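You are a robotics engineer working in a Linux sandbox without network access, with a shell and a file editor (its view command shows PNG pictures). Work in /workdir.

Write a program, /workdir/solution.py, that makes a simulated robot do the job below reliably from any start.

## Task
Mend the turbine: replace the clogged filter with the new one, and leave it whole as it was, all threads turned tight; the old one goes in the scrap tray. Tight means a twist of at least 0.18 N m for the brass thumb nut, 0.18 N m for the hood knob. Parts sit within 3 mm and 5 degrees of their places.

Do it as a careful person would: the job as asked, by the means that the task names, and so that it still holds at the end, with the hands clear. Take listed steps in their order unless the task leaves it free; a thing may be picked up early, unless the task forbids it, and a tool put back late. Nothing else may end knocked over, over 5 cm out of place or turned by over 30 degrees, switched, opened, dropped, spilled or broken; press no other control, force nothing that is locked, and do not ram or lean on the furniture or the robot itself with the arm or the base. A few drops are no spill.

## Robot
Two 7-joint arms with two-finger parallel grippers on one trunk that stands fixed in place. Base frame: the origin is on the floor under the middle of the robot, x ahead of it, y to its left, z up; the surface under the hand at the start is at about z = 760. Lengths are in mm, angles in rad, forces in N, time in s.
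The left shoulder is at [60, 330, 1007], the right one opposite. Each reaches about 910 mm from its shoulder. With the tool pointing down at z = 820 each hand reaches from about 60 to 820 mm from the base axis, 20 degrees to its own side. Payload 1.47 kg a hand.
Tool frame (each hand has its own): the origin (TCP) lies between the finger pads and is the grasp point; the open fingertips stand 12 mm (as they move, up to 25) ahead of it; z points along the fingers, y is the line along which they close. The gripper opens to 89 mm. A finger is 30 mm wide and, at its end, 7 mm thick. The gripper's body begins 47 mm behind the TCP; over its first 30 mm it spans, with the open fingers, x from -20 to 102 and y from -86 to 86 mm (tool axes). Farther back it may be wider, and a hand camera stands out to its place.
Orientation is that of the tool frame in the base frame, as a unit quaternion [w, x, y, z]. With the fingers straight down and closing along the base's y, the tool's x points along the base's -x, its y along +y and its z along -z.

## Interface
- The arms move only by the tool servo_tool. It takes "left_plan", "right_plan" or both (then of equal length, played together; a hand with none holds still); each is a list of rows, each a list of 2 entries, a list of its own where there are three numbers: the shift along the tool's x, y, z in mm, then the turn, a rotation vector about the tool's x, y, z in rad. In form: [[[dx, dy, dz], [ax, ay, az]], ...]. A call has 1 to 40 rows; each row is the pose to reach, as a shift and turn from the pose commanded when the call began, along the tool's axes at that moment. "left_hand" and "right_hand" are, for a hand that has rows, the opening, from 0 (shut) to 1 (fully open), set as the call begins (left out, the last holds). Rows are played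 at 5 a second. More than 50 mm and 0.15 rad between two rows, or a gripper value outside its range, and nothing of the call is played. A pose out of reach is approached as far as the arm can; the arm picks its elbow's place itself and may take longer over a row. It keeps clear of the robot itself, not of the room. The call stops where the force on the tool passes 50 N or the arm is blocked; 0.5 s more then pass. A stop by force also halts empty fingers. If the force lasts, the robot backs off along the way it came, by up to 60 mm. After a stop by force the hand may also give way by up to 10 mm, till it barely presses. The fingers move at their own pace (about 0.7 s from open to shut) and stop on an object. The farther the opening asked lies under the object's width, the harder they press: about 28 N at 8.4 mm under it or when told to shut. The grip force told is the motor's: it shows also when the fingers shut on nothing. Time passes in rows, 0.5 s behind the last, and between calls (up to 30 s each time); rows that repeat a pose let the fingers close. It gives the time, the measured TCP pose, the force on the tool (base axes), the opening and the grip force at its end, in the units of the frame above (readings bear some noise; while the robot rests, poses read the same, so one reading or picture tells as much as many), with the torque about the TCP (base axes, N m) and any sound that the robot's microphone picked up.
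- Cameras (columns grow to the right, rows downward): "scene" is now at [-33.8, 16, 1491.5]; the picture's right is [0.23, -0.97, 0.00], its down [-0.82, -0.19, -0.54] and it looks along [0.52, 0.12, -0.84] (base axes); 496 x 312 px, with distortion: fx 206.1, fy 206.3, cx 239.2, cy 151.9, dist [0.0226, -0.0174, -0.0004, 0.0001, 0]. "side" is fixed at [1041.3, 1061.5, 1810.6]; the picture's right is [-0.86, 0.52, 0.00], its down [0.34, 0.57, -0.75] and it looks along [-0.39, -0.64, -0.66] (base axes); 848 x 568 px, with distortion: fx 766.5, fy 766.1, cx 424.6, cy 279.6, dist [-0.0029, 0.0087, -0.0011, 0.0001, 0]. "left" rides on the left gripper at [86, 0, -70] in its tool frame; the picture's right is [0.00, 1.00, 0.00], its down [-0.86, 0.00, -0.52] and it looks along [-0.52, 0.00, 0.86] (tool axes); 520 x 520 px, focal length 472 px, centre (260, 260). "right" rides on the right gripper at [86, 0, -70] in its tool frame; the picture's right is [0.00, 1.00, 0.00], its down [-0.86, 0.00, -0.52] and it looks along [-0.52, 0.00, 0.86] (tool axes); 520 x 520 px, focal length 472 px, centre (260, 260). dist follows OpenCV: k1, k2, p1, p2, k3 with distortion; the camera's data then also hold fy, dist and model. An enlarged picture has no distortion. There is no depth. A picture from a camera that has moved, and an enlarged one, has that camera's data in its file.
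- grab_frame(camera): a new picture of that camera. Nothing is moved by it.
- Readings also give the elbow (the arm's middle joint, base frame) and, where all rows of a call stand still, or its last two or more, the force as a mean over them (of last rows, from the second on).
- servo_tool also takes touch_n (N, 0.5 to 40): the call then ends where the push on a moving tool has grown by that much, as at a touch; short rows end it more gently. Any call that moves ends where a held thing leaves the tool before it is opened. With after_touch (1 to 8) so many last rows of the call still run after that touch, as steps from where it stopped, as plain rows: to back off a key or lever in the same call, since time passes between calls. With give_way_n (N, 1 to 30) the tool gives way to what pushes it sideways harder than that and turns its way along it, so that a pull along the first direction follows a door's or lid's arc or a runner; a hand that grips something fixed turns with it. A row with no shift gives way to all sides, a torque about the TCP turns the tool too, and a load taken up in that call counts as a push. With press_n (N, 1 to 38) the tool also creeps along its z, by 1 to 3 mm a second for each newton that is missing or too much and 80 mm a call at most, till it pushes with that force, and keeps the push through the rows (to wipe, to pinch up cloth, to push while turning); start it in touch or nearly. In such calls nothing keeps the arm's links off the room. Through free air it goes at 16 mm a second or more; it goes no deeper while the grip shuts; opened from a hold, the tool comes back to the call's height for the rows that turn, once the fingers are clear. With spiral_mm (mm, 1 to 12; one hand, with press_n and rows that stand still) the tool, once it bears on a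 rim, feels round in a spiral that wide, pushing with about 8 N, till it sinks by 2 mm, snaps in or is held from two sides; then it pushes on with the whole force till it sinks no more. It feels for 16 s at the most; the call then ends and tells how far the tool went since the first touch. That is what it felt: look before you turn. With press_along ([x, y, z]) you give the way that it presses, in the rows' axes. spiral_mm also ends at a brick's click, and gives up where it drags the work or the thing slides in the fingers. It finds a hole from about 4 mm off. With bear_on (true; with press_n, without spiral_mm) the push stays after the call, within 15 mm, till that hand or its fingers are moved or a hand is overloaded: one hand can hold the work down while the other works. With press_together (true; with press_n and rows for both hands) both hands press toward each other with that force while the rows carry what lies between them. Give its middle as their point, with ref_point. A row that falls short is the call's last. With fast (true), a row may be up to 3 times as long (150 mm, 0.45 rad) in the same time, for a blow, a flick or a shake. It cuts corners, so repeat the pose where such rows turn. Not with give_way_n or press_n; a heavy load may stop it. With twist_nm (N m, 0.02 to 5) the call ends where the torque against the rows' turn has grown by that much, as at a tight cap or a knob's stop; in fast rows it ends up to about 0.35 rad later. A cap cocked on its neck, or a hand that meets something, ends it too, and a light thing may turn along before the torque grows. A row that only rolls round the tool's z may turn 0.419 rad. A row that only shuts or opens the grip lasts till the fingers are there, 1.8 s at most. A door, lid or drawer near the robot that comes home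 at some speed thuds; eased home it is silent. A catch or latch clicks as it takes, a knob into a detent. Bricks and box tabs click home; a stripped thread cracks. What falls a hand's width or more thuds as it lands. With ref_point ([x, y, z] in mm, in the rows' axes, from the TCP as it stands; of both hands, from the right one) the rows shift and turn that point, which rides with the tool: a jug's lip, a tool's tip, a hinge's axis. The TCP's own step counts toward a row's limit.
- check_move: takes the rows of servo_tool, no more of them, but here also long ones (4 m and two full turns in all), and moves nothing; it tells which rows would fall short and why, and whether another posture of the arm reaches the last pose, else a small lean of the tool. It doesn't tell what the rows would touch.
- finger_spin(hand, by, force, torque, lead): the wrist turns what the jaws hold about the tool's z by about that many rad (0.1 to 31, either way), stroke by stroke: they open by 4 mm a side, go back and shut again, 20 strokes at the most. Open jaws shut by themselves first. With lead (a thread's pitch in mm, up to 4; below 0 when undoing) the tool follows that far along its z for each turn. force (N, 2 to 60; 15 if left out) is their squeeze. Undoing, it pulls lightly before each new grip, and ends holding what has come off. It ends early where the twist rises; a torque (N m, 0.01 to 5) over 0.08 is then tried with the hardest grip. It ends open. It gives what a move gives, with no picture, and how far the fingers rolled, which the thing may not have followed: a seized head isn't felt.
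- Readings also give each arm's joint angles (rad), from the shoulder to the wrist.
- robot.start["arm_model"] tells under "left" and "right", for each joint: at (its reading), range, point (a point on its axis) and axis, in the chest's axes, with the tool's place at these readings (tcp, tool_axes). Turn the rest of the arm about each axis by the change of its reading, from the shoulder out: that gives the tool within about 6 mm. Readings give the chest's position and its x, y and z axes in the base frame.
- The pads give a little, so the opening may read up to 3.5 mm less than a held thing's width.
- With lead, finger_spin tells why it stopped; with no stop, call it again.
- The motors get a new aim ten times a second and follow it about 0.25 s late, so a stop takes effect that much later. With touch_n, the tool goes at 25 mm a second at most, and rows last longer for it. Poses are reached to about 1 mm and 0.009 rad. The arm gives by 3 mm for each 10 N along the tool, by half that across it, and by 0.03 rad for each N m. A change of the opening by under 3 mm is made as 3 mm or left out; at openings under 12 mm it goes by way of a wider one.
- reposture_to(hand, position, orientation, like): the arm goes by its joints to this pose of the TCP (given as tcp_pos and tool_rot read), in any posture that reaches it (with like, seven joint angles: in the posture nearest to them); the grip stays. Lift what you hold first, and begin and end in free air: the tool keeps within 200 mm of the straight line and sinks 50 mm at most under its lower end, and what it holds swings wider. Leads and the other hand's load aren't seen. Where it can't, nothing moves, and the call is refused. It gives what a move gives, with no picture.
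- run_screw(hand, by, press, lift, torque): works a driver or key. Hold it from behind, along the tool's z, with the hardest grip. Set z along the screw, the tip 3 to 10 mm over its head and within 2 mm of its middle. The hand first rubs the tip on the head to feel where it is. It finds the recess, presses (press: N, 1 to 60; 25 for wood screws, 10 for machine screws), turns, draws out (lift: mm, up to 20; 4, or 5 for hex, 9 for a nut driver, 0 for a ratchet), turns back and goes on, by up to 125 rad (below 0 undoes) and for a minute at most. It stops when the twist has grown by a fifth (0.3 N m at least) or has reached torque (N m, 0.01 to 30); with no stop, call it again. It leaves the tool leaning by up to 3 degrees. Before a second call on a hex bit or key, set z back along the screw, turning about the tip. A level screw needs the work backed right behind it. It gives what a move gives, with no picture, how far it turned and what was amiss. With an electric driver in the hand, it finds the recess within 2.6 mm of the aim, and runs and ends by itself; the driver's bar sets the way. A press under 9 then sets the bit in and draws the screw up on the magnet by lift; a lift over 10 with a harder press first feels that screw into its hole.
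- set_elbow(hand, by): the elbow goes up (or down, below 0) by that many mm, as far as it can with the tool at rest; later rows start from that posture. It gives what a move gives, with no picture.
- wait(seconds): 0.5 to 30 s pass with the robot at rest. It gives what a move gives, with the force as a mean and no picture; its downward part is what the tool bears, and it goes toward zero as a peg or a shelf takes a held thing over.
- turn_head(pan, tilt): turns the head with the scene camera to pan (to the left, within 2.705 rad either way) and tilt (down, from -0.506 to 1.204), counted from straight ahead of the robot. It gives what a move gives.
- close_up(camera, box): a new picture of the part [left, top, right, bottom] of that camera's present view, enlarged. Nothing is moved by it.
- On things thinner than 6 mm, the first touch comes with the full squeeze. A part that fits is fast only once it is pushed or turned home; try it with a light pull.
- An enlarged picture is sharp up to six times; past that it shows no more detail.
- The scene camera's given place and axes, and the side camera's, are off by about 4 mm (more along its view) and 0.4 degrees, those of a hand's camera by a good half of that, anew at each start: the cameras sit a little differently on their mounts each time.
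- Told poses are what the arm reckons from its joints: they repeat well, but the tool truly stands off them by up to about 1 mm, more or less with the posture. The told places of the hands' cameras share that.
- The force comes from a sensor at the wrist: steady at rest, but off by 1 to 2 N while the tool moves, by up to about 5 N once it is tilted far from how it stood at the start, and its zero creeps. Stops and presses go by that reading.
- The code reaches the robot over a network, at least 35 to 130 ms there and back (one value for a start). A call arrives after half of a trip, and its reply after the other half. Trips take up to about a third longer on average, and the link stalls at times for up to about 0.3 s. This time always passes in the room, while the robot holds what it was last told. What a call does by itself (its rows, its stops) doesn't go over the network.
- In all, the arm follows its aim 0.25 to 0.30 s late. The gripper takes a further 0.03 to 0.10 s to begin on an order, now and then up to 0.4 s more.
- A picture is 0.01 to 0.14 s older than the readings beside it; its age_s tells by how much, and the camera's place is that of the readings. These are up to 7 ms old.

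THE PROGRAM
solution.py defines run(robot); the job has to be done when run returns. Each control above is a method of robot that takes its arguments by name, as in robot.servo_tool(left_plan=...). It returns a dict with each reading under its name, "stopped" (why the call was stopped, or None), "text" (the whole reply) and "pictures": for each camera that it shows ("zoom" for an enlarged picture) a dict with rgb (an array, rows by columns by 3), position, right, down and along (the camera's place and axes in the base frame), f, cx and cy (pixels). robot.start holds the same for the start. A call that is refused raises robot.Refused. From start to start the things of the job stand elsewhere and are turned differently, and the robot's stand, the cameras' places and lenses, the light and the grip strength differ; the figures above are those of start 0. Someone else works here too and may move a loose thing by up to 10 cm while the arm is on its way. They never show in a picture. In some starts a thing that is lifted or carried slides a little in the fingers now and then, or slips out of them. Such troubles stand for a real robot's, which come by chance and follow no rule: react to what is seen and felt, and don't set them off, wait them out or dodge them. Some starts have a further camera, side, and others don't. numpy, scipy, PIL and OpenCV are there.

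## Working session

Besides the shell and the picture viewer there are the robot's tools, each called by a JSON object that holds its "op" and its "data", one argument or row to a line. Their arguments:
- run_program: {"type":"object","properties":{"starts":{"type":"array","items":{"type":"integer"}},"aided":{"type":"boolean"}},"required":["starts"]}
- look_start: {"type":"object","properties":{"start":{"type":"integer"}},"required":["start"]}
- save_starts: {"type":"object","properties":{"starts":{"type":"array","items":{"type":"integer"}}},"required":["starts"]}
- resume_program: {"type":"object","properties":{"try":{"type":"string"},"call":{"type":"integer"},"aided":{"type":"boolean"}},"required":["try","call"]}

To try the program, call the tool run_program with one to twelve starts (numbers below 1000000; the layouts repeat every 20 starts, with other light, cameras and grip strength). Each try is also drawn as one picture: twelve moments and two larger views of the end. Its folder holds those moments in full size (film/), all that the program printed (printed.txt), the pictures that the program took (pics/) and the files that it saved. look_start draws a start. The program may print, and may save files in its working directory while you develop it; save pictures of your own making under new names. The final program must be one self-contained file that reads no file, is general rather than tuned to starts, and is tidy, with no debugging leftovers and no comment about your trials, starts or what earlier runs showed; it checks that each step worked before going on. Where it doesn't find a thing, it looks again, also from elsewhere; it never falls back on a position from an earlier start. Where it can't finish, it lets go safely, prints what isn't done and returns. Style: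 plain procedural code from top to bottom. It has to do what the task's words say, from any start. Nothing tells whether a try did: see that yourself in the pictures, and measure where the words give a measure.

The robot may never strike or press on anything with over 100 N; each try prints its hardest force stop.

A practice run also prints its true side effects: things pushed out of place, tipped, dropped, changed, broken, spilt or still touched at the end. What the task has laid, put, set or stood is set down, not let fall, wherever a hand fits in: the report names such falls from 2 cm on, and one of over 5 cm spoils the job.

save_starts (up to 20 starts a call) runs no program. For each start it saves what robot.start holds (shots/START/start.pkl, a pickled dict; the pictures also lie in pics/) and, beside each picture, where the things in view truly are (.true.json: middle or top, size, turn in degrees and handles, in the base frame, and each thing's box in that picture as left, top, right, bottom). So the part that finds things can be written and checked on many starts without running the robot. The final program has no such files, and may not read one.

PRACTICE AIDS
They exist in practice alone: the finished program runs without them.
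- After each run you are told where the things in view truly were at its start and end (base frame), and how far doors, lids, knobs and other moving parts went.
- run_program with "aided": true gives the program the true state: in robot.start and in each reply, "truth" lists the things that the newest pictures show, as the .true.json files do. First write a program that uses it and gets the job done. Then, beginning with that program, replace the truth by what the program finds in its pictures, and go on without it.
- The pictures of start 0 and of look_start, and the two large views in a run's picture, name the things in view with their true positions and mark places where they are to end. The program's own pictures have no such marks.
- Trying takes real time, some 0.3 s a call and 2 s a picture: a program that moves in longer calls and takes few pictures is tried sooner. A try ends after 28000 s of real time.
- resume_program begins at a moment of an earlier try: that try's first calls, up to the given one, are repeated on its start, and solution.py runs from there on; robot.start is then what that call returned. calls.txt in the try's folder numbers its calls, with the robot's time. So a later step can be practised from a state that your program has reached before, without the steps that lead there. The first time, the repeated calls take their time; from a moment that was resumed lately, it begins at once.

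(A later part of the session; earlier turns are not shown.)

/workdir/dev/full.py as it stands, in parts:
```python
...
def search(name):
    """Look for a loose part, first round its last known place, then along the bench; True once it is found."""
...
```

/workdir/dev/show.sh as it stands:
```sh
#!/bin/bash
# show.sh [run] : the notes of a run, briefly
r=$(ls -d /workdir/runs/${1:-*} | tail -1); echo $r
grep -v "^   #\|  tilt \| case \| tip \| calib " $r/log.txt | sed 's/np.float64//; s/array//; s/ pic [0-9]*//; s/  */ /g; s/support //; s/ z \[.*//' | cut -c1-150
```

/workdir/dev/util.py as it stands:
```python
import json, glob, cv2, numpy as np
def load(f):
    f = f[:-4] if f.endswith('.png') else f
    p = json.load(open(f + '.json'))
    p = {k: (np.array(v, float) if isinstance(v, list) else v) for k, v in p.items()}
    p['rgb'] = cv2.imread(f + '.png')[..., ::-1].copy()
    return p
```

```bash
cd /workdir; dev/show.sh 039_start84 | head -32; echo; dev/show.sh 039_start82 | grep -A22 "INJECTED plate"; echo;  dev/show.sh 039_start92 | grep -A60 "INJECTED nut" | cut -c1-130
```

```text
/workdir/runs/039_start84
#9 14s survey [567.05 72.32] 0.58 -0.02 tray [ 580.25 -115.5 -0. ] 0.73 leaflet [549.05 460.82 -0.11] 0.75 filter [443.22 86.25 760. ] 0.72
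#33 53s mount [1.88 1.11 2.85] [-0.74 -0.08 1.63] stud [574.39 69.69] res [-0.11 0.33 -0.39 0.22 0.09 -0.28 -0.44 0.47 0.68 -1.05 -0.19 0.3 1.1 -0.94 
#40 62s top knob [574.64 69.57 933.94] 0.68 TRUE [575.0, 70.0, 942.0] tilt 0
#54 253s INJECTED knob row 11 of 37 [534.7, 22.4, 956.6]
#54 258s SETBACK the knob slipped from the fingers
#59 268s far knob [657.72 -60.99 774.6 1.57 -3.21] 0.53 TRUE [660.0, -61.0, 774.0] tilt 89
#61 275s near knob [658.9 -61.03 774.6 1.57 -3.22] 0.67 TRUE [660.0, -61.0, 774.0] tilt 89
#64 280s far knob [658.54 -61.58 774.6 1.57 3.06] 0.68 TRUE [660.0, -61.0, 774.0] tilt 89
#66 286s near knob [658.84 -61.14 774.6 1.57 -3.21] 0.67 TRUE [660.0, -61.0, 774.0] tilt 89
#70 300s far knob [658.84 -63.15 774.6 1.57 3.06] 0.68 TRUE [660.0, -61.0, 774.0] tilt 89
#72 311s near knob [656.92 -61.57 774.6 1.57 3.07] 0.62 TRUE [660.0, -61.0, 774.0] tilt 89
#72 311s SETBACK neither hand can find and reach the knob
#78 328s far knob [658.56 -61.57 774.6 1.57 3.06] 0.68 TRUE [660.0, -61.0, 774.0] tilt 89
#80 334s near knob [658.87 -61.31 774.6 1.57 -3.22] 0.67 TRUE [660.0, -61.0, 774.0] tilt 89
#83 339s far knob [658.5 -61.13 774.6 1.57 3.05] 0.68 TRUE [660.0, -61.0, 774.0] tilt 89
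#85 345s near knob [658.98 -61. 774.6 1.57 3.07] 0.67 TRUE [660.0, -61.0, 774.0] tilt 89
#89 358s far knob [660.08 -64.65 774.6 1.57 -3.23] 0.67 TRUE [660.0, -61.0, 774.0] tilt 89
#91 370s near knob [657.89 -62.37 774.6 1.57 -3.21] 0.66 TRUE [660.0, -61.0, 774.0] tilt 89
#91 370s SETBACK neither hand can find and reach the knob
#97 387s far knob [658.26 -61.46 774.6 1.57 -3.23] 0.69 TRUE [660.0, -61.0, 774.0] tilt 89
#99 393s near knob [658.74 -61.15 774.6 1.57 -3.21] 0.66 TRUE [660.0, -61.0, 774.0] tilt 89
#102 398s far knob [658.37 -61.33 774.6 1.57 -3.23] 0.69 TRUE [660.0, -61.0, 774.0] tilt 89
#104 404s near knob [658.9 -61.12 774.6 1.57 -3.22] 0.67 TRUE [660.0, -61.0, 774.0] tilt 89
#108 418s far knob [660.54 -64.22 774.6 1.57 -3.21] 0.66 TRUE [660.0, -61.0, 774.0] tilt 89
#112 436s SETBACK the arm had wound itself up
#118 450s far knob [658.53 -61.48 774.6 1.57 -3.23] 0.68 TRUE [660.0, -61.0, 774.0] tilt 89
#120 456s near knob [658.88 -60.91 774.6 1.57 -3.22] 0.67 TRUE [660.0, -61.0, 774.0] tilt 89
#123 460s far knob [658.52 -61.28 774.6 1.57 -3.23] 0.68 TRUE [660.0, -61.0, 774.0] tilt 89
#125 466s near knob [658.87 -60.97 774.6 1.57 3.07] 0.68 TRUE [660.0, -61.0, 774.0] tilt 89
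#129 480s far knob [658.5 -63.53 774.6 1.57 -3.23] 0.67 TRUE [660.0, -61.0, 774.0] tilt 89
#131 491s near knob [656.66 -61.38 774.6 1.57 3.08] 0.63 TRUE [660.0, -61.0, 774.0] tilt 89

#217 792s INJECTED plate row 31 of 40 [473.2, 6.4, 914.6]
#217 801s SETBACK the plate slipped from the fingers
#227 813s far plate [461.22 129.57 783.91 1.98 0.07] 0.36 
#229 825s near plate [454.27 128.96 781.62 2.12 -3.19] 0.26 
#232 835s far plate [492.66 -11.56 783.32 2.02 -1.69] 0.36 
#234 848s near plate [502.2 -26.48 782.44 2.07 -1.5 ] 0.19 
#238 860s far plate [611.25 89.68 776.36 2.38 -0.73] 0.39 
#241 879s near plate [594.58 77.17 783.14 2.03 2.82] 0.13 
#244 886s far plate [ 475.53 -114.97 785.27 1.88 3.22] 0.37 TRUE [171.0, 123.0, 53.0] tilt 180
#246 902s near plate [ 465.65 -116.63 782.03 2.09 -3.14] 0.27 TRUE [171.0, 123.0, 53.0] tilt 180
#248 906s near plate [ 463.33 -116.77 779.78 2.22 3.15] 0.24 TRUE [171.0, 123.0, 53.0] tilt 180
#251 914s far plate [535.37 -53.4 781.9 2.1 1.51] 0.32 
#253 926s near plate [551.47 -60.49 786.14 1.8 -1.3 ] 0.24 
#255 936s scan plate [555.2 77.1 857.95 2.04 1.2 ] 0.43 
#256 936s scan plate [ 644.4 -314.9 767. 3.14 0. ] 0.37 
#257 936s scan plate [667.69 251.82 767. 3.14 0. ] 0.3 
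#258 936s scan plate [ 644.89 -315.06 767. 3.14 0. ] 0.4 
#259 936s scan plate [ 528.94 -719.08 767. 3.14 0. ] 0.26 
#262 987s far plate [460.46 51.96 787.53 1.62 3.05] 0.38 
#264 1005s near plate [450. 49.2 782.89 2.04 3.15] 0.32 
#266 1010s near plate [453.68 56.94 786.52 1.76 3.15] 0.29 
#268 1016s near plate [468.77 67.66 858.8 1.98 -0. ] 0.37 
#270 1020s near plate [469.43 65.39 863.39 1.2 3.15] 0.36 

#115 614s INJECTED nut row 3 of 34 [491.8, -9.4, 955.4]
#115 617s SETBACK the nut slipped from the fingers
#120 623s far nut [478.32 -12.3 841.4 0. 0. ] 0.8 TRUE [477.0, -14.0, 841.0] tilt 180
#122 625s near nut [477.77 -12.66 841.4 0. 0. ] 0.8 TRUE [477.0, -14.0, 841.0] tilt 180
#125 630s far nut [478.26 -12.9 841.4 0. 0. ] 0.81 TRUE [477.0, -14.0, 841.0] tilt 180
#127 633s near nut [477.89 -12.42 841.4 0. 0. ] 0.79 TRUE [477.0, -14.0, 841.0] tilt 180
#131 648s far nut [479.35 -16.79 841.4 0. 0. ] 0.81 TRUE [477.0, -14.0, 841.0] tilt 180
#133 651s near nut [475.74 -15.73 841.4 0. 0. ] 0.81 TRUE [477.0, -14.0, 841.0] tilt 180
#133 651s SETBACK neither hand can find and reach the nut
#139 666s far nut [478.41 -13.06 841.4 0. 0. ] 0.81 TRUE [477.0, -14.0, 841.0] tilt 180
#141 669s near nut [477.95 -13.03 841.4 0. 0. ] 0.8 TRUE [477.0, -14.0, 841.0] tilt 180
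#144 674s far nut [478.2 -13.03 841.4 0. 0. ] 0.81 TRUE [477.0, -14.0, 841.0] tilt 180
#146 677s near nut [478.08 -12.96 841.4 0. 0. ] 0.79 TRUE [477.0, -14.0, 841.0] tilt 180
#150 691s far nut [479.53 -17.09 841.4 0. 0. ] 0.8 TRUE [477.0, -14.0, 841.0] tilt 180
#152 695s near nut [475.77 -15.88 841.4 0. 0. ] 0.81 TRUE [477.0, -14.0, 841.0] tilt 180
#152 695s SETBACK neither hand can find and reach the nut
#158 710s far nut [477.95 -12.72 841.4 0. 0. ] 0.8 TRUE [477.0, -14.0, 841.0] tilt 180
#160 713s near nut [477.23 -12.6 841.4 0. 0. ] 0.83 TRUE [477.0, -14.0, 841.0] tilt 180
#163 718s far nut [477.95 -12.6 841.4 0. 0. ] 0.81 TRUE [477.0, -14.0, 841.0] tilt 180
#165 721s near nut [477.23 -12.84 841.4 0. 0. ] 0.83 TRUE [477.0, -14.0, 841.0] tilt 180
#169 735s far nut [479.17 -16.97 841.4 0. 0. ] 0.81 TRUE [477.0, -14.0, 841.0] tilt 180
#171 739s near nut [476.07 -15.94 841.4 0. 0. ] 0.79 TRUE [477.0, -14.0, 841.0] tilt 180
#171 739s SETBACK neither hand can find and reach the nut
#177 754s far nut [478.01 -13.03 841.4 0. 0. ] 0.81 TRUE [477.0, -14.0, 841.0] tilt 180
#179 757s near nut [477.16 -12.51 841.4 0. 0. ] 0.83 TRUE [477.0, -14.0, 841.0] tilt 180
#182 761s far nut [477.89 -12.75 841.4 0. 0. ] 0.81 TRUE [477.0, -14.0, 841.0] tilt 180
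#184 765s near nut [477.07 -12.75 841.4 0. 0. ] 0.83 TRUE [477.0, -14.0, 841.0] tilt 180
#188 779s far nut [479.26 -16.88 841.4 0. 0. ] 0.8 TRUE [477.0, -14.0, 841.0] tilt 180
#190 783s near nut [476.07 -15.33 841.4 0. 0. ] 0.77 TRUE [477.0, -14.0, 841.0] tilt 180
#190 783s grip pose nut [476.07 -15.33 861.5 0.11 -0. 0. ] (([ 0. , 0. , 20.1]), (0.0)) room 1.5
#197 800s held nut [ 5.71 1.57 -0.85 -0.01] 0.65 TRUE [410.0, 160.0, 785.0] tilt 180
#199 804s set down nut [411.73 161.47 760. ] dz 0.71 tilt 0.0
#205 820s far nut [412.46 166.45 766.4 0. 0. ] 0.78 TRUE [412.0, 165.0, 766.0] tilt 180
#207 824s near nut [411.46 166.6 766.4 0. 0. ] 0.8 TRUE [412.0, 165.0, 766.0] tilt 180
#207 824s grip pose nut [411.46 166.6 786.5 -1.45 0. 0. ] (([ 0. , 0. , 20.1]), (0.0)) room 25.62
#215 847s held nut [ 2.73 -1.43 0.38 -0.01] 0.78 TRUE [436.0, -295.0, 783.0] tilt 180
#217 851s set down nut [ 435.73 -294.53 760. ] dz 0.19 tilt 0.0
#226 863s top plate [525.67 21.18 882.31] 0.62 TRUE [525.0, 20.0, 891.0] tilt 0
#233 882s held plate [-2.3 -1.55 0.87 0. ] 0.53 TRUE [446.0, -402.0, 784.0] tilt 0
#235 887s set down plate [ 447.73 -402.53 760. ] dz -0.87 tilt 0.0
#244 899s top old filter [525.75 21.34 837.59] 0.71 TRUE [525.0, 20.0, 861.0] tilt 0
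#251 919s tray tray [ 539.36 -167.78 -0. ] 0.5 
#253 922s held old filter [-0.99 0.05 1.94 0. ] 0.66 TRUE [538.0, -170.0, 816.0] tilt 0
#255 928s set down old filter [ 539.36 -167.78 764. ] dz -1.24 tilt 0.0
#258 930s scrapped old filter [ 539.48 -167.65 786.5 0. 0. ] 0.74 TRUE [539.0, -170.0, 786.0] tilt 0
#266 941s far new filter [406.47 55.02 782.5 0. 0. ] 0.74 TRUE [406.0, 54.0, 782.0] tilt 0
#268 944s near new filter [406.29 55.37 782.5 0. 0. ] 0.7 TRUE [406.0, 54.0, 782.0] tilt 0
#268 944s grip pose new filter [406.29 55.37 818.5 0.24 -0. 0. ] (([ 0., 0., 36.]), (0.0)) room 25.72
#276 958s held new filter [ 0.21 -0.45 2.1 0. ] 0.66 TRUE [526.0, 20.0, 979.0] tilt 0
#279 973s touch new filter True dz -1.4 [-0.68 -0.14]
#288 983s top new filter [525.44 21.45 838.16] 0.72 TRUE [525.0, 20.0, 861.0] tilt 0
#291 989s far plate [ 446.49 -402.03 767. 0. 0. ] 0.46 TRUE [446.0, -404.0, 767.0] tilt 0
#293 998s near plate [ 447.32 -402.16 767. 0. 0. ] 0.7 TRUE [446.0, -404.0, 767.0] tilt 0
#293 998s grip pose plate [ 447.32 -402.16 789. -0.78 0. 0. ] (([ 0., 0., 22.]), (0.0)) room 33.03
#300 1016s SETBACK the turbine is no longer where it stood
#302 1023s held plate [-0.57 -1.55 1.55 0. ] 0.57 TRUE [448.0, -403.0, 785.0] tilt 0
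#304 1027s set down plate [ 447.73 -402.53 760. ] dz -1.25 tilt 0.0
#314 1044s far plate [ 447.33 -402.67 767. 0. 0. ] 0.56 TRUE [447.0, -404.0, 767.0] tilt 0
#316 1048s near plate [ 448.34 -402.23 767. 0. 0. ] 0.7 TRUE [447.0, -404.0, 767.0] tilt 0
#316 1048s grip pose plate [ 448.34 -402.23 789. -0.78 0. 0. ] (([ 0., 0., 22.]), (0.0)) room 32.34
#324 1065s held plate [ 1.29 -0.4 0.77 0. ] 0.61 TRUE [526.0, 22.0, 964.0] tilt 0
```

```bash
cd /workdir; grep "#10[5-9] \|#11[0-3] " runs/039_start84/log.txt | grep -v "  tilt" | cut -c1-170; grep "#29[7-9] \|#30[01] \|#32[2-4] " runs/039_start92/log.txt | grep -v "  tilt"| cut -c1-170; grep -h "leant\|hardest" runs/039*/log.txt | head -3 | cut -c1-300; python3 dev/rec.py 420 3 039_start92:300,323,217; python3 - <<'E'
import glob,re,numpy as np
for f in sorted(glob.glob('/workdir/runs/039*/log.txt')):
    J=np.array([[float(x) for x in m.group(1).split()] for m in re.finditer(r' j ((?:-?\d\.\d ?){7})',open(f).read())])
    print(f[-15:-8],J.min(0),J.max(0))
E
```

```text
   #105 411s servo  [271.4, 520.5, 1201.4] j -1.5 -0.6 0.4 1.8 0.2 1.9 -0.3 F [-0.3, 0.0, 0.3] Tz -0.01 w 88.8  
   #106 412s servo  [272.0, -521.2, 1200.4] j -2.3 -0.9 0.6 1.8 0.6 2.1 -0.8 F [-0.7, 0.6, 0.1] Tz 0.01 w 88.8  
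   #107 418s servo  [638.2, -112.2, 1001.0] j -2.2 -1.5 0.9 1.2 1.8 2.2 1.8 F [-0.2, 0.2, -0.1] Tz 0.01 w 88.8  
#108 418s far knob pic 108 [660.54 -64.22 774.6    1.57  -3.21] support 0.66 TRUE [660.0, -61.0, 774.0] tilt 89 z [754.0, 795.0]
   #109 429s servo  [661.5, -64.8, 953.1] j -2.4 -1.7 0.6 1.0 2.3 2.3 -2.7 F [-0.5, 0.6, 0.0] Tz 0.01 w 88.8  
   #110 431s servo  [660.0, -63.9, 1051.0] j -2.6 -1.3 0.5 0.4 2.5 2.2 -2.5 F [-0.8, 0.7, -0.2] Tz 0.0 w 88.8  
   #111 432s servo  [531.3, -121.7, 1117.1] j -2.4 -1.6 0.3 1.3 2.1 2.7 -3.0 F [-0.5, 0.7, -0.4] Tz 0.02 w 88.8  
#112 436s SETBACK the arm had wound itself up
   #113 437s servo  [407.8, -176.2, 1180.0] j 0.2 -0.3 0.2 1.7 0.0 1.7 -0.0 F [-0.4, 0.4, 0.2] Tz 0.0 w 88.8  
   #297 1007s servo  [447.3, -402.5, 788.9] j -2.1 -0.3 2.0 2.5 0.5 0.6 0.2 F [0.3, 0.4, 0.5] Tz 0.0 w 24.0  
   #298 1008s servo  [447.4, -402.4, 806.5] j -2.0 -0.2 1.8 2.5 0.4 0.6 0.3 F [0.6, 0.4, 0.0] Tz 0.0 w 24.0  
   #299 1016s servo  [525.3, 22.4, 985.7] j -1.8 -0.6 2.2 1.5 0.5 1.4 -0.3 F [0.6, 0.2, 0.2] Tz 0.0 w 24.0  
#300 1016s check case pic 300 [526.57  16.29  -0.  ] support 0.49 TRUE [525.0, 27.0, 851.0] tilt 0 z [760.0, 942.0]
#300 1016s SETBACK the turbine is no longer where it stood
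   #301 1023s servo  [448.1, -402.3, 807.5] j -1.4 0.1 1.2 2.5 -0.2 0.6 0.7 F [0.8, 0.5, 0.2] Tz 0.0 w 24.0  
   #322 1065s servo  [525.6, 22.5, 985.9] j -0.1 0.6 1.1 1.5 -0.5 1.4 0.3 F [0.6, 0.5, -0.1] Tz 0.0 w 24.0  
#323 1065s check case pic 323 [527.29  21.01   0.  ] support 0.56 TRUE [525.0, 27.0, 851.0] tilt 0 z [760.0, 942.0]
#324 1065s held plate pic 324 [ 1.29 -0.4   0.77  0.  ] support 0.61 TRUE [526.0, 22.0, 964.0] tilt 0 z [957.0, 971.0]
start64 [-0.3 -0.6 -1.   0.8 -0.6 -1.6 -3.1] [1.7 1.4 0.9 2.6 0.5 1.9 2.8]
start80 [-2.2 -0.7 -0.4  1.  -1.3  0.5 -3.1] [1.  1.3 2.4 3.  0.8 1.9 2.8]
start82 [-0.9 -0.9 -2.8  0.5 -0.8  0.5 -2.9] [2.3 1.3 0.8 2.5 1.3 2.  2.4]
start84 [-2.6 -1.7 -0.3  0.4 -0.8  1.2 -3. ] [0.6 1.1 2.3 1.9 2.5 2.7 2.8]
start86 [-1.5 -1.2 -0.3  1.6 -0.4 -1.5 -3.1] [0.8 0.4 2.4 2.7 0.8 1.9 2.6]
start89 [-2.5 -1.2 -0.3  1.2 -0.5  0.5 -3. ] [0.6 0.6 2.6 2.6 3.1 1.9 2.7]
start92 [-2.6 -1.1 -2.6  1.1 -2.6 -1.6 -3. ] [2.6 1.3 2.7 2.9 1.1 2.1 3.1]
start93 [-0.5 -0.6 -0.4  0.7 -2.6  0.4 -3. ] [1.  0.9 1.1 2.8 0.2 1.9 2.9]
start94 [-2.4 -1.2 -0.3  1.4 -0.6  0.6 -3.1] [0.5 0.6 2.2 2.5 1.3 1.9 2.7]
start96 [-1.5 -0.6 -0.4  0.4 -2.8  0.3 -2.9] [0.8 1.1 1.7 2.3 0.3 1.9 3. ]
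start97 [-2.1 -0.6 -0.4  1.4 -1.   0.5 -3.1] [0.9 1.  2.  2.7 0.2 1.8 2.9]
start98 [-2.3 -1.1 -0.3  0.8 -1.5 -1.2 -2.9] [0.7 1.3 2.6 2.9 2.8 1.9 2.8]Traceback (most recent call last):
  File "/workdir/dev/rec.py", line 49, in <module>
    else: ims.append(overlay(load(F[c]),None,int(sys.argv[1]),'%s #%d'%(run.split('start')[1],c)))
                                  ~^^^
KeyError: 217
```

View /workdir/v1.png

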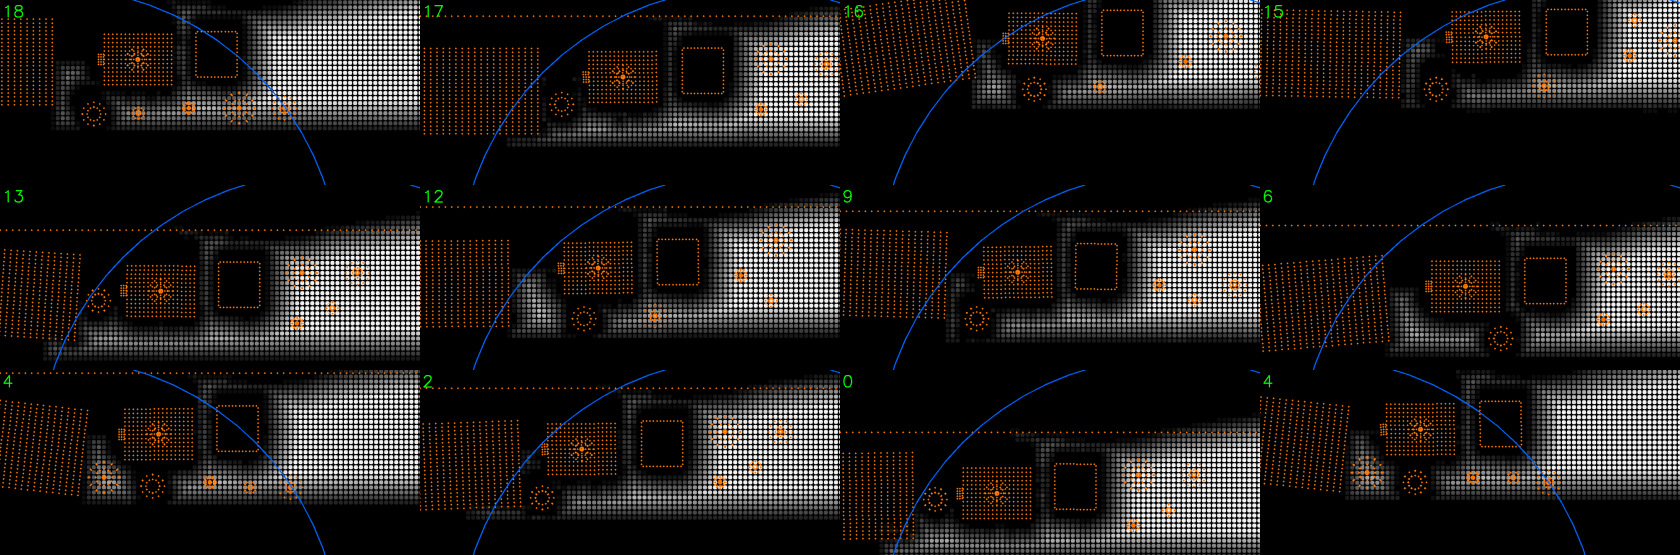

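```bash
cd /workdir; python3 - <<'E'
import glob,re,numpy as np
for s in (94,80,97,92,64):
    L=open('/workdir/runs/039_start%d/log.txt'%s).read().splitlines(); j=''
    print('==',s)
    for l in L:
        m=re.search(r' j ((?:-?\d\.\d ?){7})',l)
        if m: j=m.group(1)
        m=re.search(r'(#\d+) \d+s (tip|check) .* \[ *([-\d.]+) +([-\d.]+)',l)
        if m and m.group(2)=='tip': print('  ',m.group(1),j,'|',m.group(3),m.group(4))
        if 'SETBACK' in l: print('      ',l[:60])
E
```

```text
== 94
   #15 0.4 0.3 0.2 1.6 -0.1 1.3 0.1  | 527.51 -32.99
   #38 0.3 0.3 0.3 1.6 -0.1 1.3 0.1  | 524.93 -31.08
   #62 -0.2 0.4 1.0 1.6 -0.4 1.3 0.2  | 525.06 -30.95
       #72 298s SETBACK the hood slipped from the fingers
   #89 -0.3 0.4 1.0 1.6 -0.4 1.3 0.3  | 525.14 -31.3
       #106 585s SETBACK the nut slipped from the fingers
   #118 -1.7 -0.5 2.0 1.6 0.5 1.4 -0.3  | 524.82 -31.08
   #136 -1.6 -0.6 1.9 1.6 0.6 1.4 -0.4  | 524.8 -31.38
   #157 -1.6 -0.6 1.9 1.6 0.6 1.4 -0.4  | 524.74 -31.03
   #180 -1.6 -0.6 1.9 1.6 0.6 1.4 -0.4  | 524.64 -31.14
   #204 -1.6 -0.8 1.7 1.6 0.7 1.5 -0.5  | 524.37 -31.46
   #237 -1.6 -0.5 1.9 1.6 0.5 1.4 -0.3  | 524.69 -31.3
   #262 -1.6 -0.6 1.9 1.6 0.6 1.4 -0.4  | 524.66 -31.27
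   #293 0.3 0.3 0.3 1.6 -0.1 1.2 0.1  | 524.78 -31.01
== 80
   #15 0.1 0.3 0.8 1.7 -0.2 1.3 0.2  | 425.52 71.33
   #38 0.1 0.3 0.8 1.7 -0.2 1.3 0.2  | 425.62 70.38
   #62 -1.3 -0.5 1.9 1.7 0.5 1.3 -0.3  | 426.23 70.78
   #80 -0.0 0.4 1.0 1.7 -0.4 1.3 0.2  | 425.62 70.6
   #105 -0.1 0.5 1.2 1.6 -0.5 1.3 0.3  | 425.56 70.44
       #115 559s SETBACK the plate slipped from the fingers
   #127 -0.1 0.5 1.2 1.7 -0.5 1.3 0.3  | 425.56 70.57
   #148 -0.1 0.5 1.2 1.7 -0.5 1.3 0.3  | 425.75 70.7
   #172 -0.2 0.5 1.2 1.6 -0.5 1.3 0.3  | 425.83 70.46
   #196 -0.2 0.5 1.2 1.7 -0.5 1.3 0.3  | 425.91 70.49
       #211 734s SETBACK the nut slipped from the fingers
   #218 -0.1 0.5 1.2 1.7 -0.5 1.3 0.3  | 425.65 70.36
   #248 0.5 0.2 0.4 1.7 -0.1 1.2 0.1  | 425.67 70.54
   #274 0.6 0.2 0.3 1.7 -0.1 1.2 0.0  | 425.75 70.6
   #305 0.5 0.2 0.4 1.7 -0.1 1.2 0.1  | 425.6 70.51
== 97
   #15 0.3 0.3 0.3 1.6 -0.1 1.3 0.1  | 524.5 -29.36
   #38 0.3 0.3 0.3 1.6 -0.1 1.2 0.1  | 524.46 -30.87
   #62 -0.1 0.4 0.8 1.6 -0.3 1.3 0.2  | 524.44 -31.
   #80 -0.1 0.4 0.9 1.6 -0.3 1.3 0.2  | 524.38 -31.22
   #105 -0.3 0.4 1.1 1.6 -0.4 1.3 0.3  | 524.44 -30.55
   #124 -0.4 0.6 1.3 1.6 -0.6 1.4 0.4  | 524.28 -30.79
   #145 -0.4 0.6 1.2 1.6 -0.5 1.4 0.4  | 524.46 -30.87
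       #155 639s SETBACK the fingers did not close on the new filte
   #162 -0.4 0.6 1.2 1.6 -0.6 1.4 0.4  | 524.52 -30.63
   #185 -0.4 0.6 1.2 1.6 -0.5 1.4 0.4  | 524.54 -30.98
       #201 726s SETBACK the plate slipped from the fingers
   #208 -0.4 0.6 1.3 1.6 -0.6 1.4 0.4  | 524.25 -30.92
   #234 -0.4 0.6 1.2 1.6 -0.6 1.4 0.4  | 524.38 -30.87
       #249 818s SETBACK the nut slipped from the fingers
   #256 -0.4 0.6 1.2 1.6 -0.5 1.4 0.3  | 524.25 -30.81
   #287 0.4 0.3 0.2 1.6 -0.1 1.3 0.0  | 524.44 -30.9
   #315 0.5 0.3 0.1 1.6 -0.0 1.3 0.0  | 524.3 -30.95
   #346 0.3 0.3 0.3 1.6 -0.1 1.3 0.0  | 524.09 -30.91
== 92
   #15 0.4 0.4 0.4 1.5 -0.2 1.3 0.1  | 524.13 19.84
   #38 0.4 0.4 0.3 1.5 -0.1 1.3 0.1  | 525.74 21.35
       #54 259s SETBACK the knob slipped from the fingers
   #81 1.5 0.7 -1.3 1.4 0.7 1.5 -0.4  | 525.66 21.94
   #99 1.4 0.6 -1.1 1.4 0.6 1.4 -0.3  | 525.36 21.49
       #115 617s SETBACK the nut slipped from the fingers
       #133 651s SETBACK neither hand can find and reach the nut
       #152 695s SETBACK neither hand can find and reach the nut
       #171 739s SETBACK neither hand can find and reach the nut
   #224 -1.7 -0.7 2.0 1.4 0.6 1.4 -0.4  | 525.98 21.62
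   #242 -1.7 -0.6 2.0 1.4 0.6 1.4 -0.4  | 526.03 22.
   #263 -1.7 -0.7 2.0 1.4 0.6 1.4 -0.4  | 526.22 21.86
   #286 -1.7 -0.7 2.0 1.4 0.6 1.4 -0.4  | 525.82 21.92
       #300 1016s SETBACK the turbine is no longer where it stood
   #311 -1.8 -0.6 2.1 1.4 0.5 1.4 -0.3  | 525.79 21.76
   #336 -0.1 0.6 1.0 1.4 -0.5 1.4 0.3  | 525.87 21.01
       #355 1138s SETBACK the nut did not catch its thread
   #367 0.3 0.4 0.4 1.5 -0.2 1.3 0.1  | 525.68 21.38
   #412 0.4 0.4 0.3 1.5 -0.1 1.3 0.1  | 525.92 21.22
   #437 0.5 0.4 0.2 1.5 -0.1 1.3 0.0  | 525.95 21.43
   #498 0.4 0.4 0.3 1.5 -0.1 1.3 0.1  | 526.12 21.63
== 64
   #15 0.3 0.4 0.2 1.5 -0.1 1.3 0.0  | 573.58 71.6
   #38 0.3 0.4 0.2 1.5 -0.1 1.3 0.0  | 574.96 69.36
   #62 0.3 0.4 0.3 1.5 -0.1 1.3 0.1  | 575.02 69.15
   #80 0.3 0.4 0.3 1.5 -0.1 1.3 0.1  | 574.96 69.39
   #104 0.2 0.4 0.3 1.5 -0.1 1.3 0.1  | 575.18 69.49
       #114 582s SETBACK the plate slipped from the fingers
   #126 0.2 0.4 0.3 1.5 -0.1 1.3 0.1  | 574.88 69.31
   #147 0.3 0.4 0.3 1.5 -0.1 1.3 0.1  | 575.34 69.44
       #160 658s SETBACK the new filter slipped from the fingers
   #167 0.3 0.4 0.3 1.5 -0.1 1.3 0.1  | 575.21 69.17
   #205 0.8 0.4 -0.5 1.5 0.2 1.3 -0.1  | 575.1 69.44
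   #229 0.8 0.4 -0.5 1.5 0.2 1.3 -0.1  | 574.96 69.36
   #261 0.2 0.4 0.3 1.5 -0.1 1.3 0.1  | 575.34 69.36
   #286 0.2 0.4 0.3 1.5 -0.1 1.3 0.1  | 575.04 69.6
   #317 0.3 0.4 0.2 1.5 -0.1 1.3 0.0  | 574.96 69.43
```

```bash
cd /workdir && ls && wc -l src/* && cat dev/build.sh && cat dev/ed.py
```

```text
__pycache__
dev
g_scene.png
old
pics
runs
shots
solution.py
src
start0
v1.png
v2.png
  114 src/a_head.py
  291 src/b_see.py
  376 src/c_arm.py
  233 src/d_find.py
  361 src/e_job.py
 1375 total
#!/bin/bash
cd /workdir; cat src/[a-e]_*.py > dev/full.py
if [ "$1" = final ]; then sed '/^#DEV-BEGIN/,/^#DEV-END/d; /#DEV$/d' dev/full.py > solution.py; else cp dev/full.py solution.py; fi
python3 -m py_compile solution.py && wc -l solution.py

def sub(f,a,b):
    s=open(f).read(); assert s.count(a)==1,(f,a,s.count(a)); open(f,'w').write(s.replace(a,b))
def swap(f,name,new):
    s=open(f).read(); i=s.index('def '+name+'('); j=s.find('\n\n\n',i); j=len(s) if j<0 else j
    open(f,'w').write(s[:i]+new.strip('\n')+(s[j:] or '\n'))
A,B,C,D,E=('/workdir/src/'+n for n in('a_head.py','b_see.py','c_arm.py','d_find.py','e_job.py'))
```

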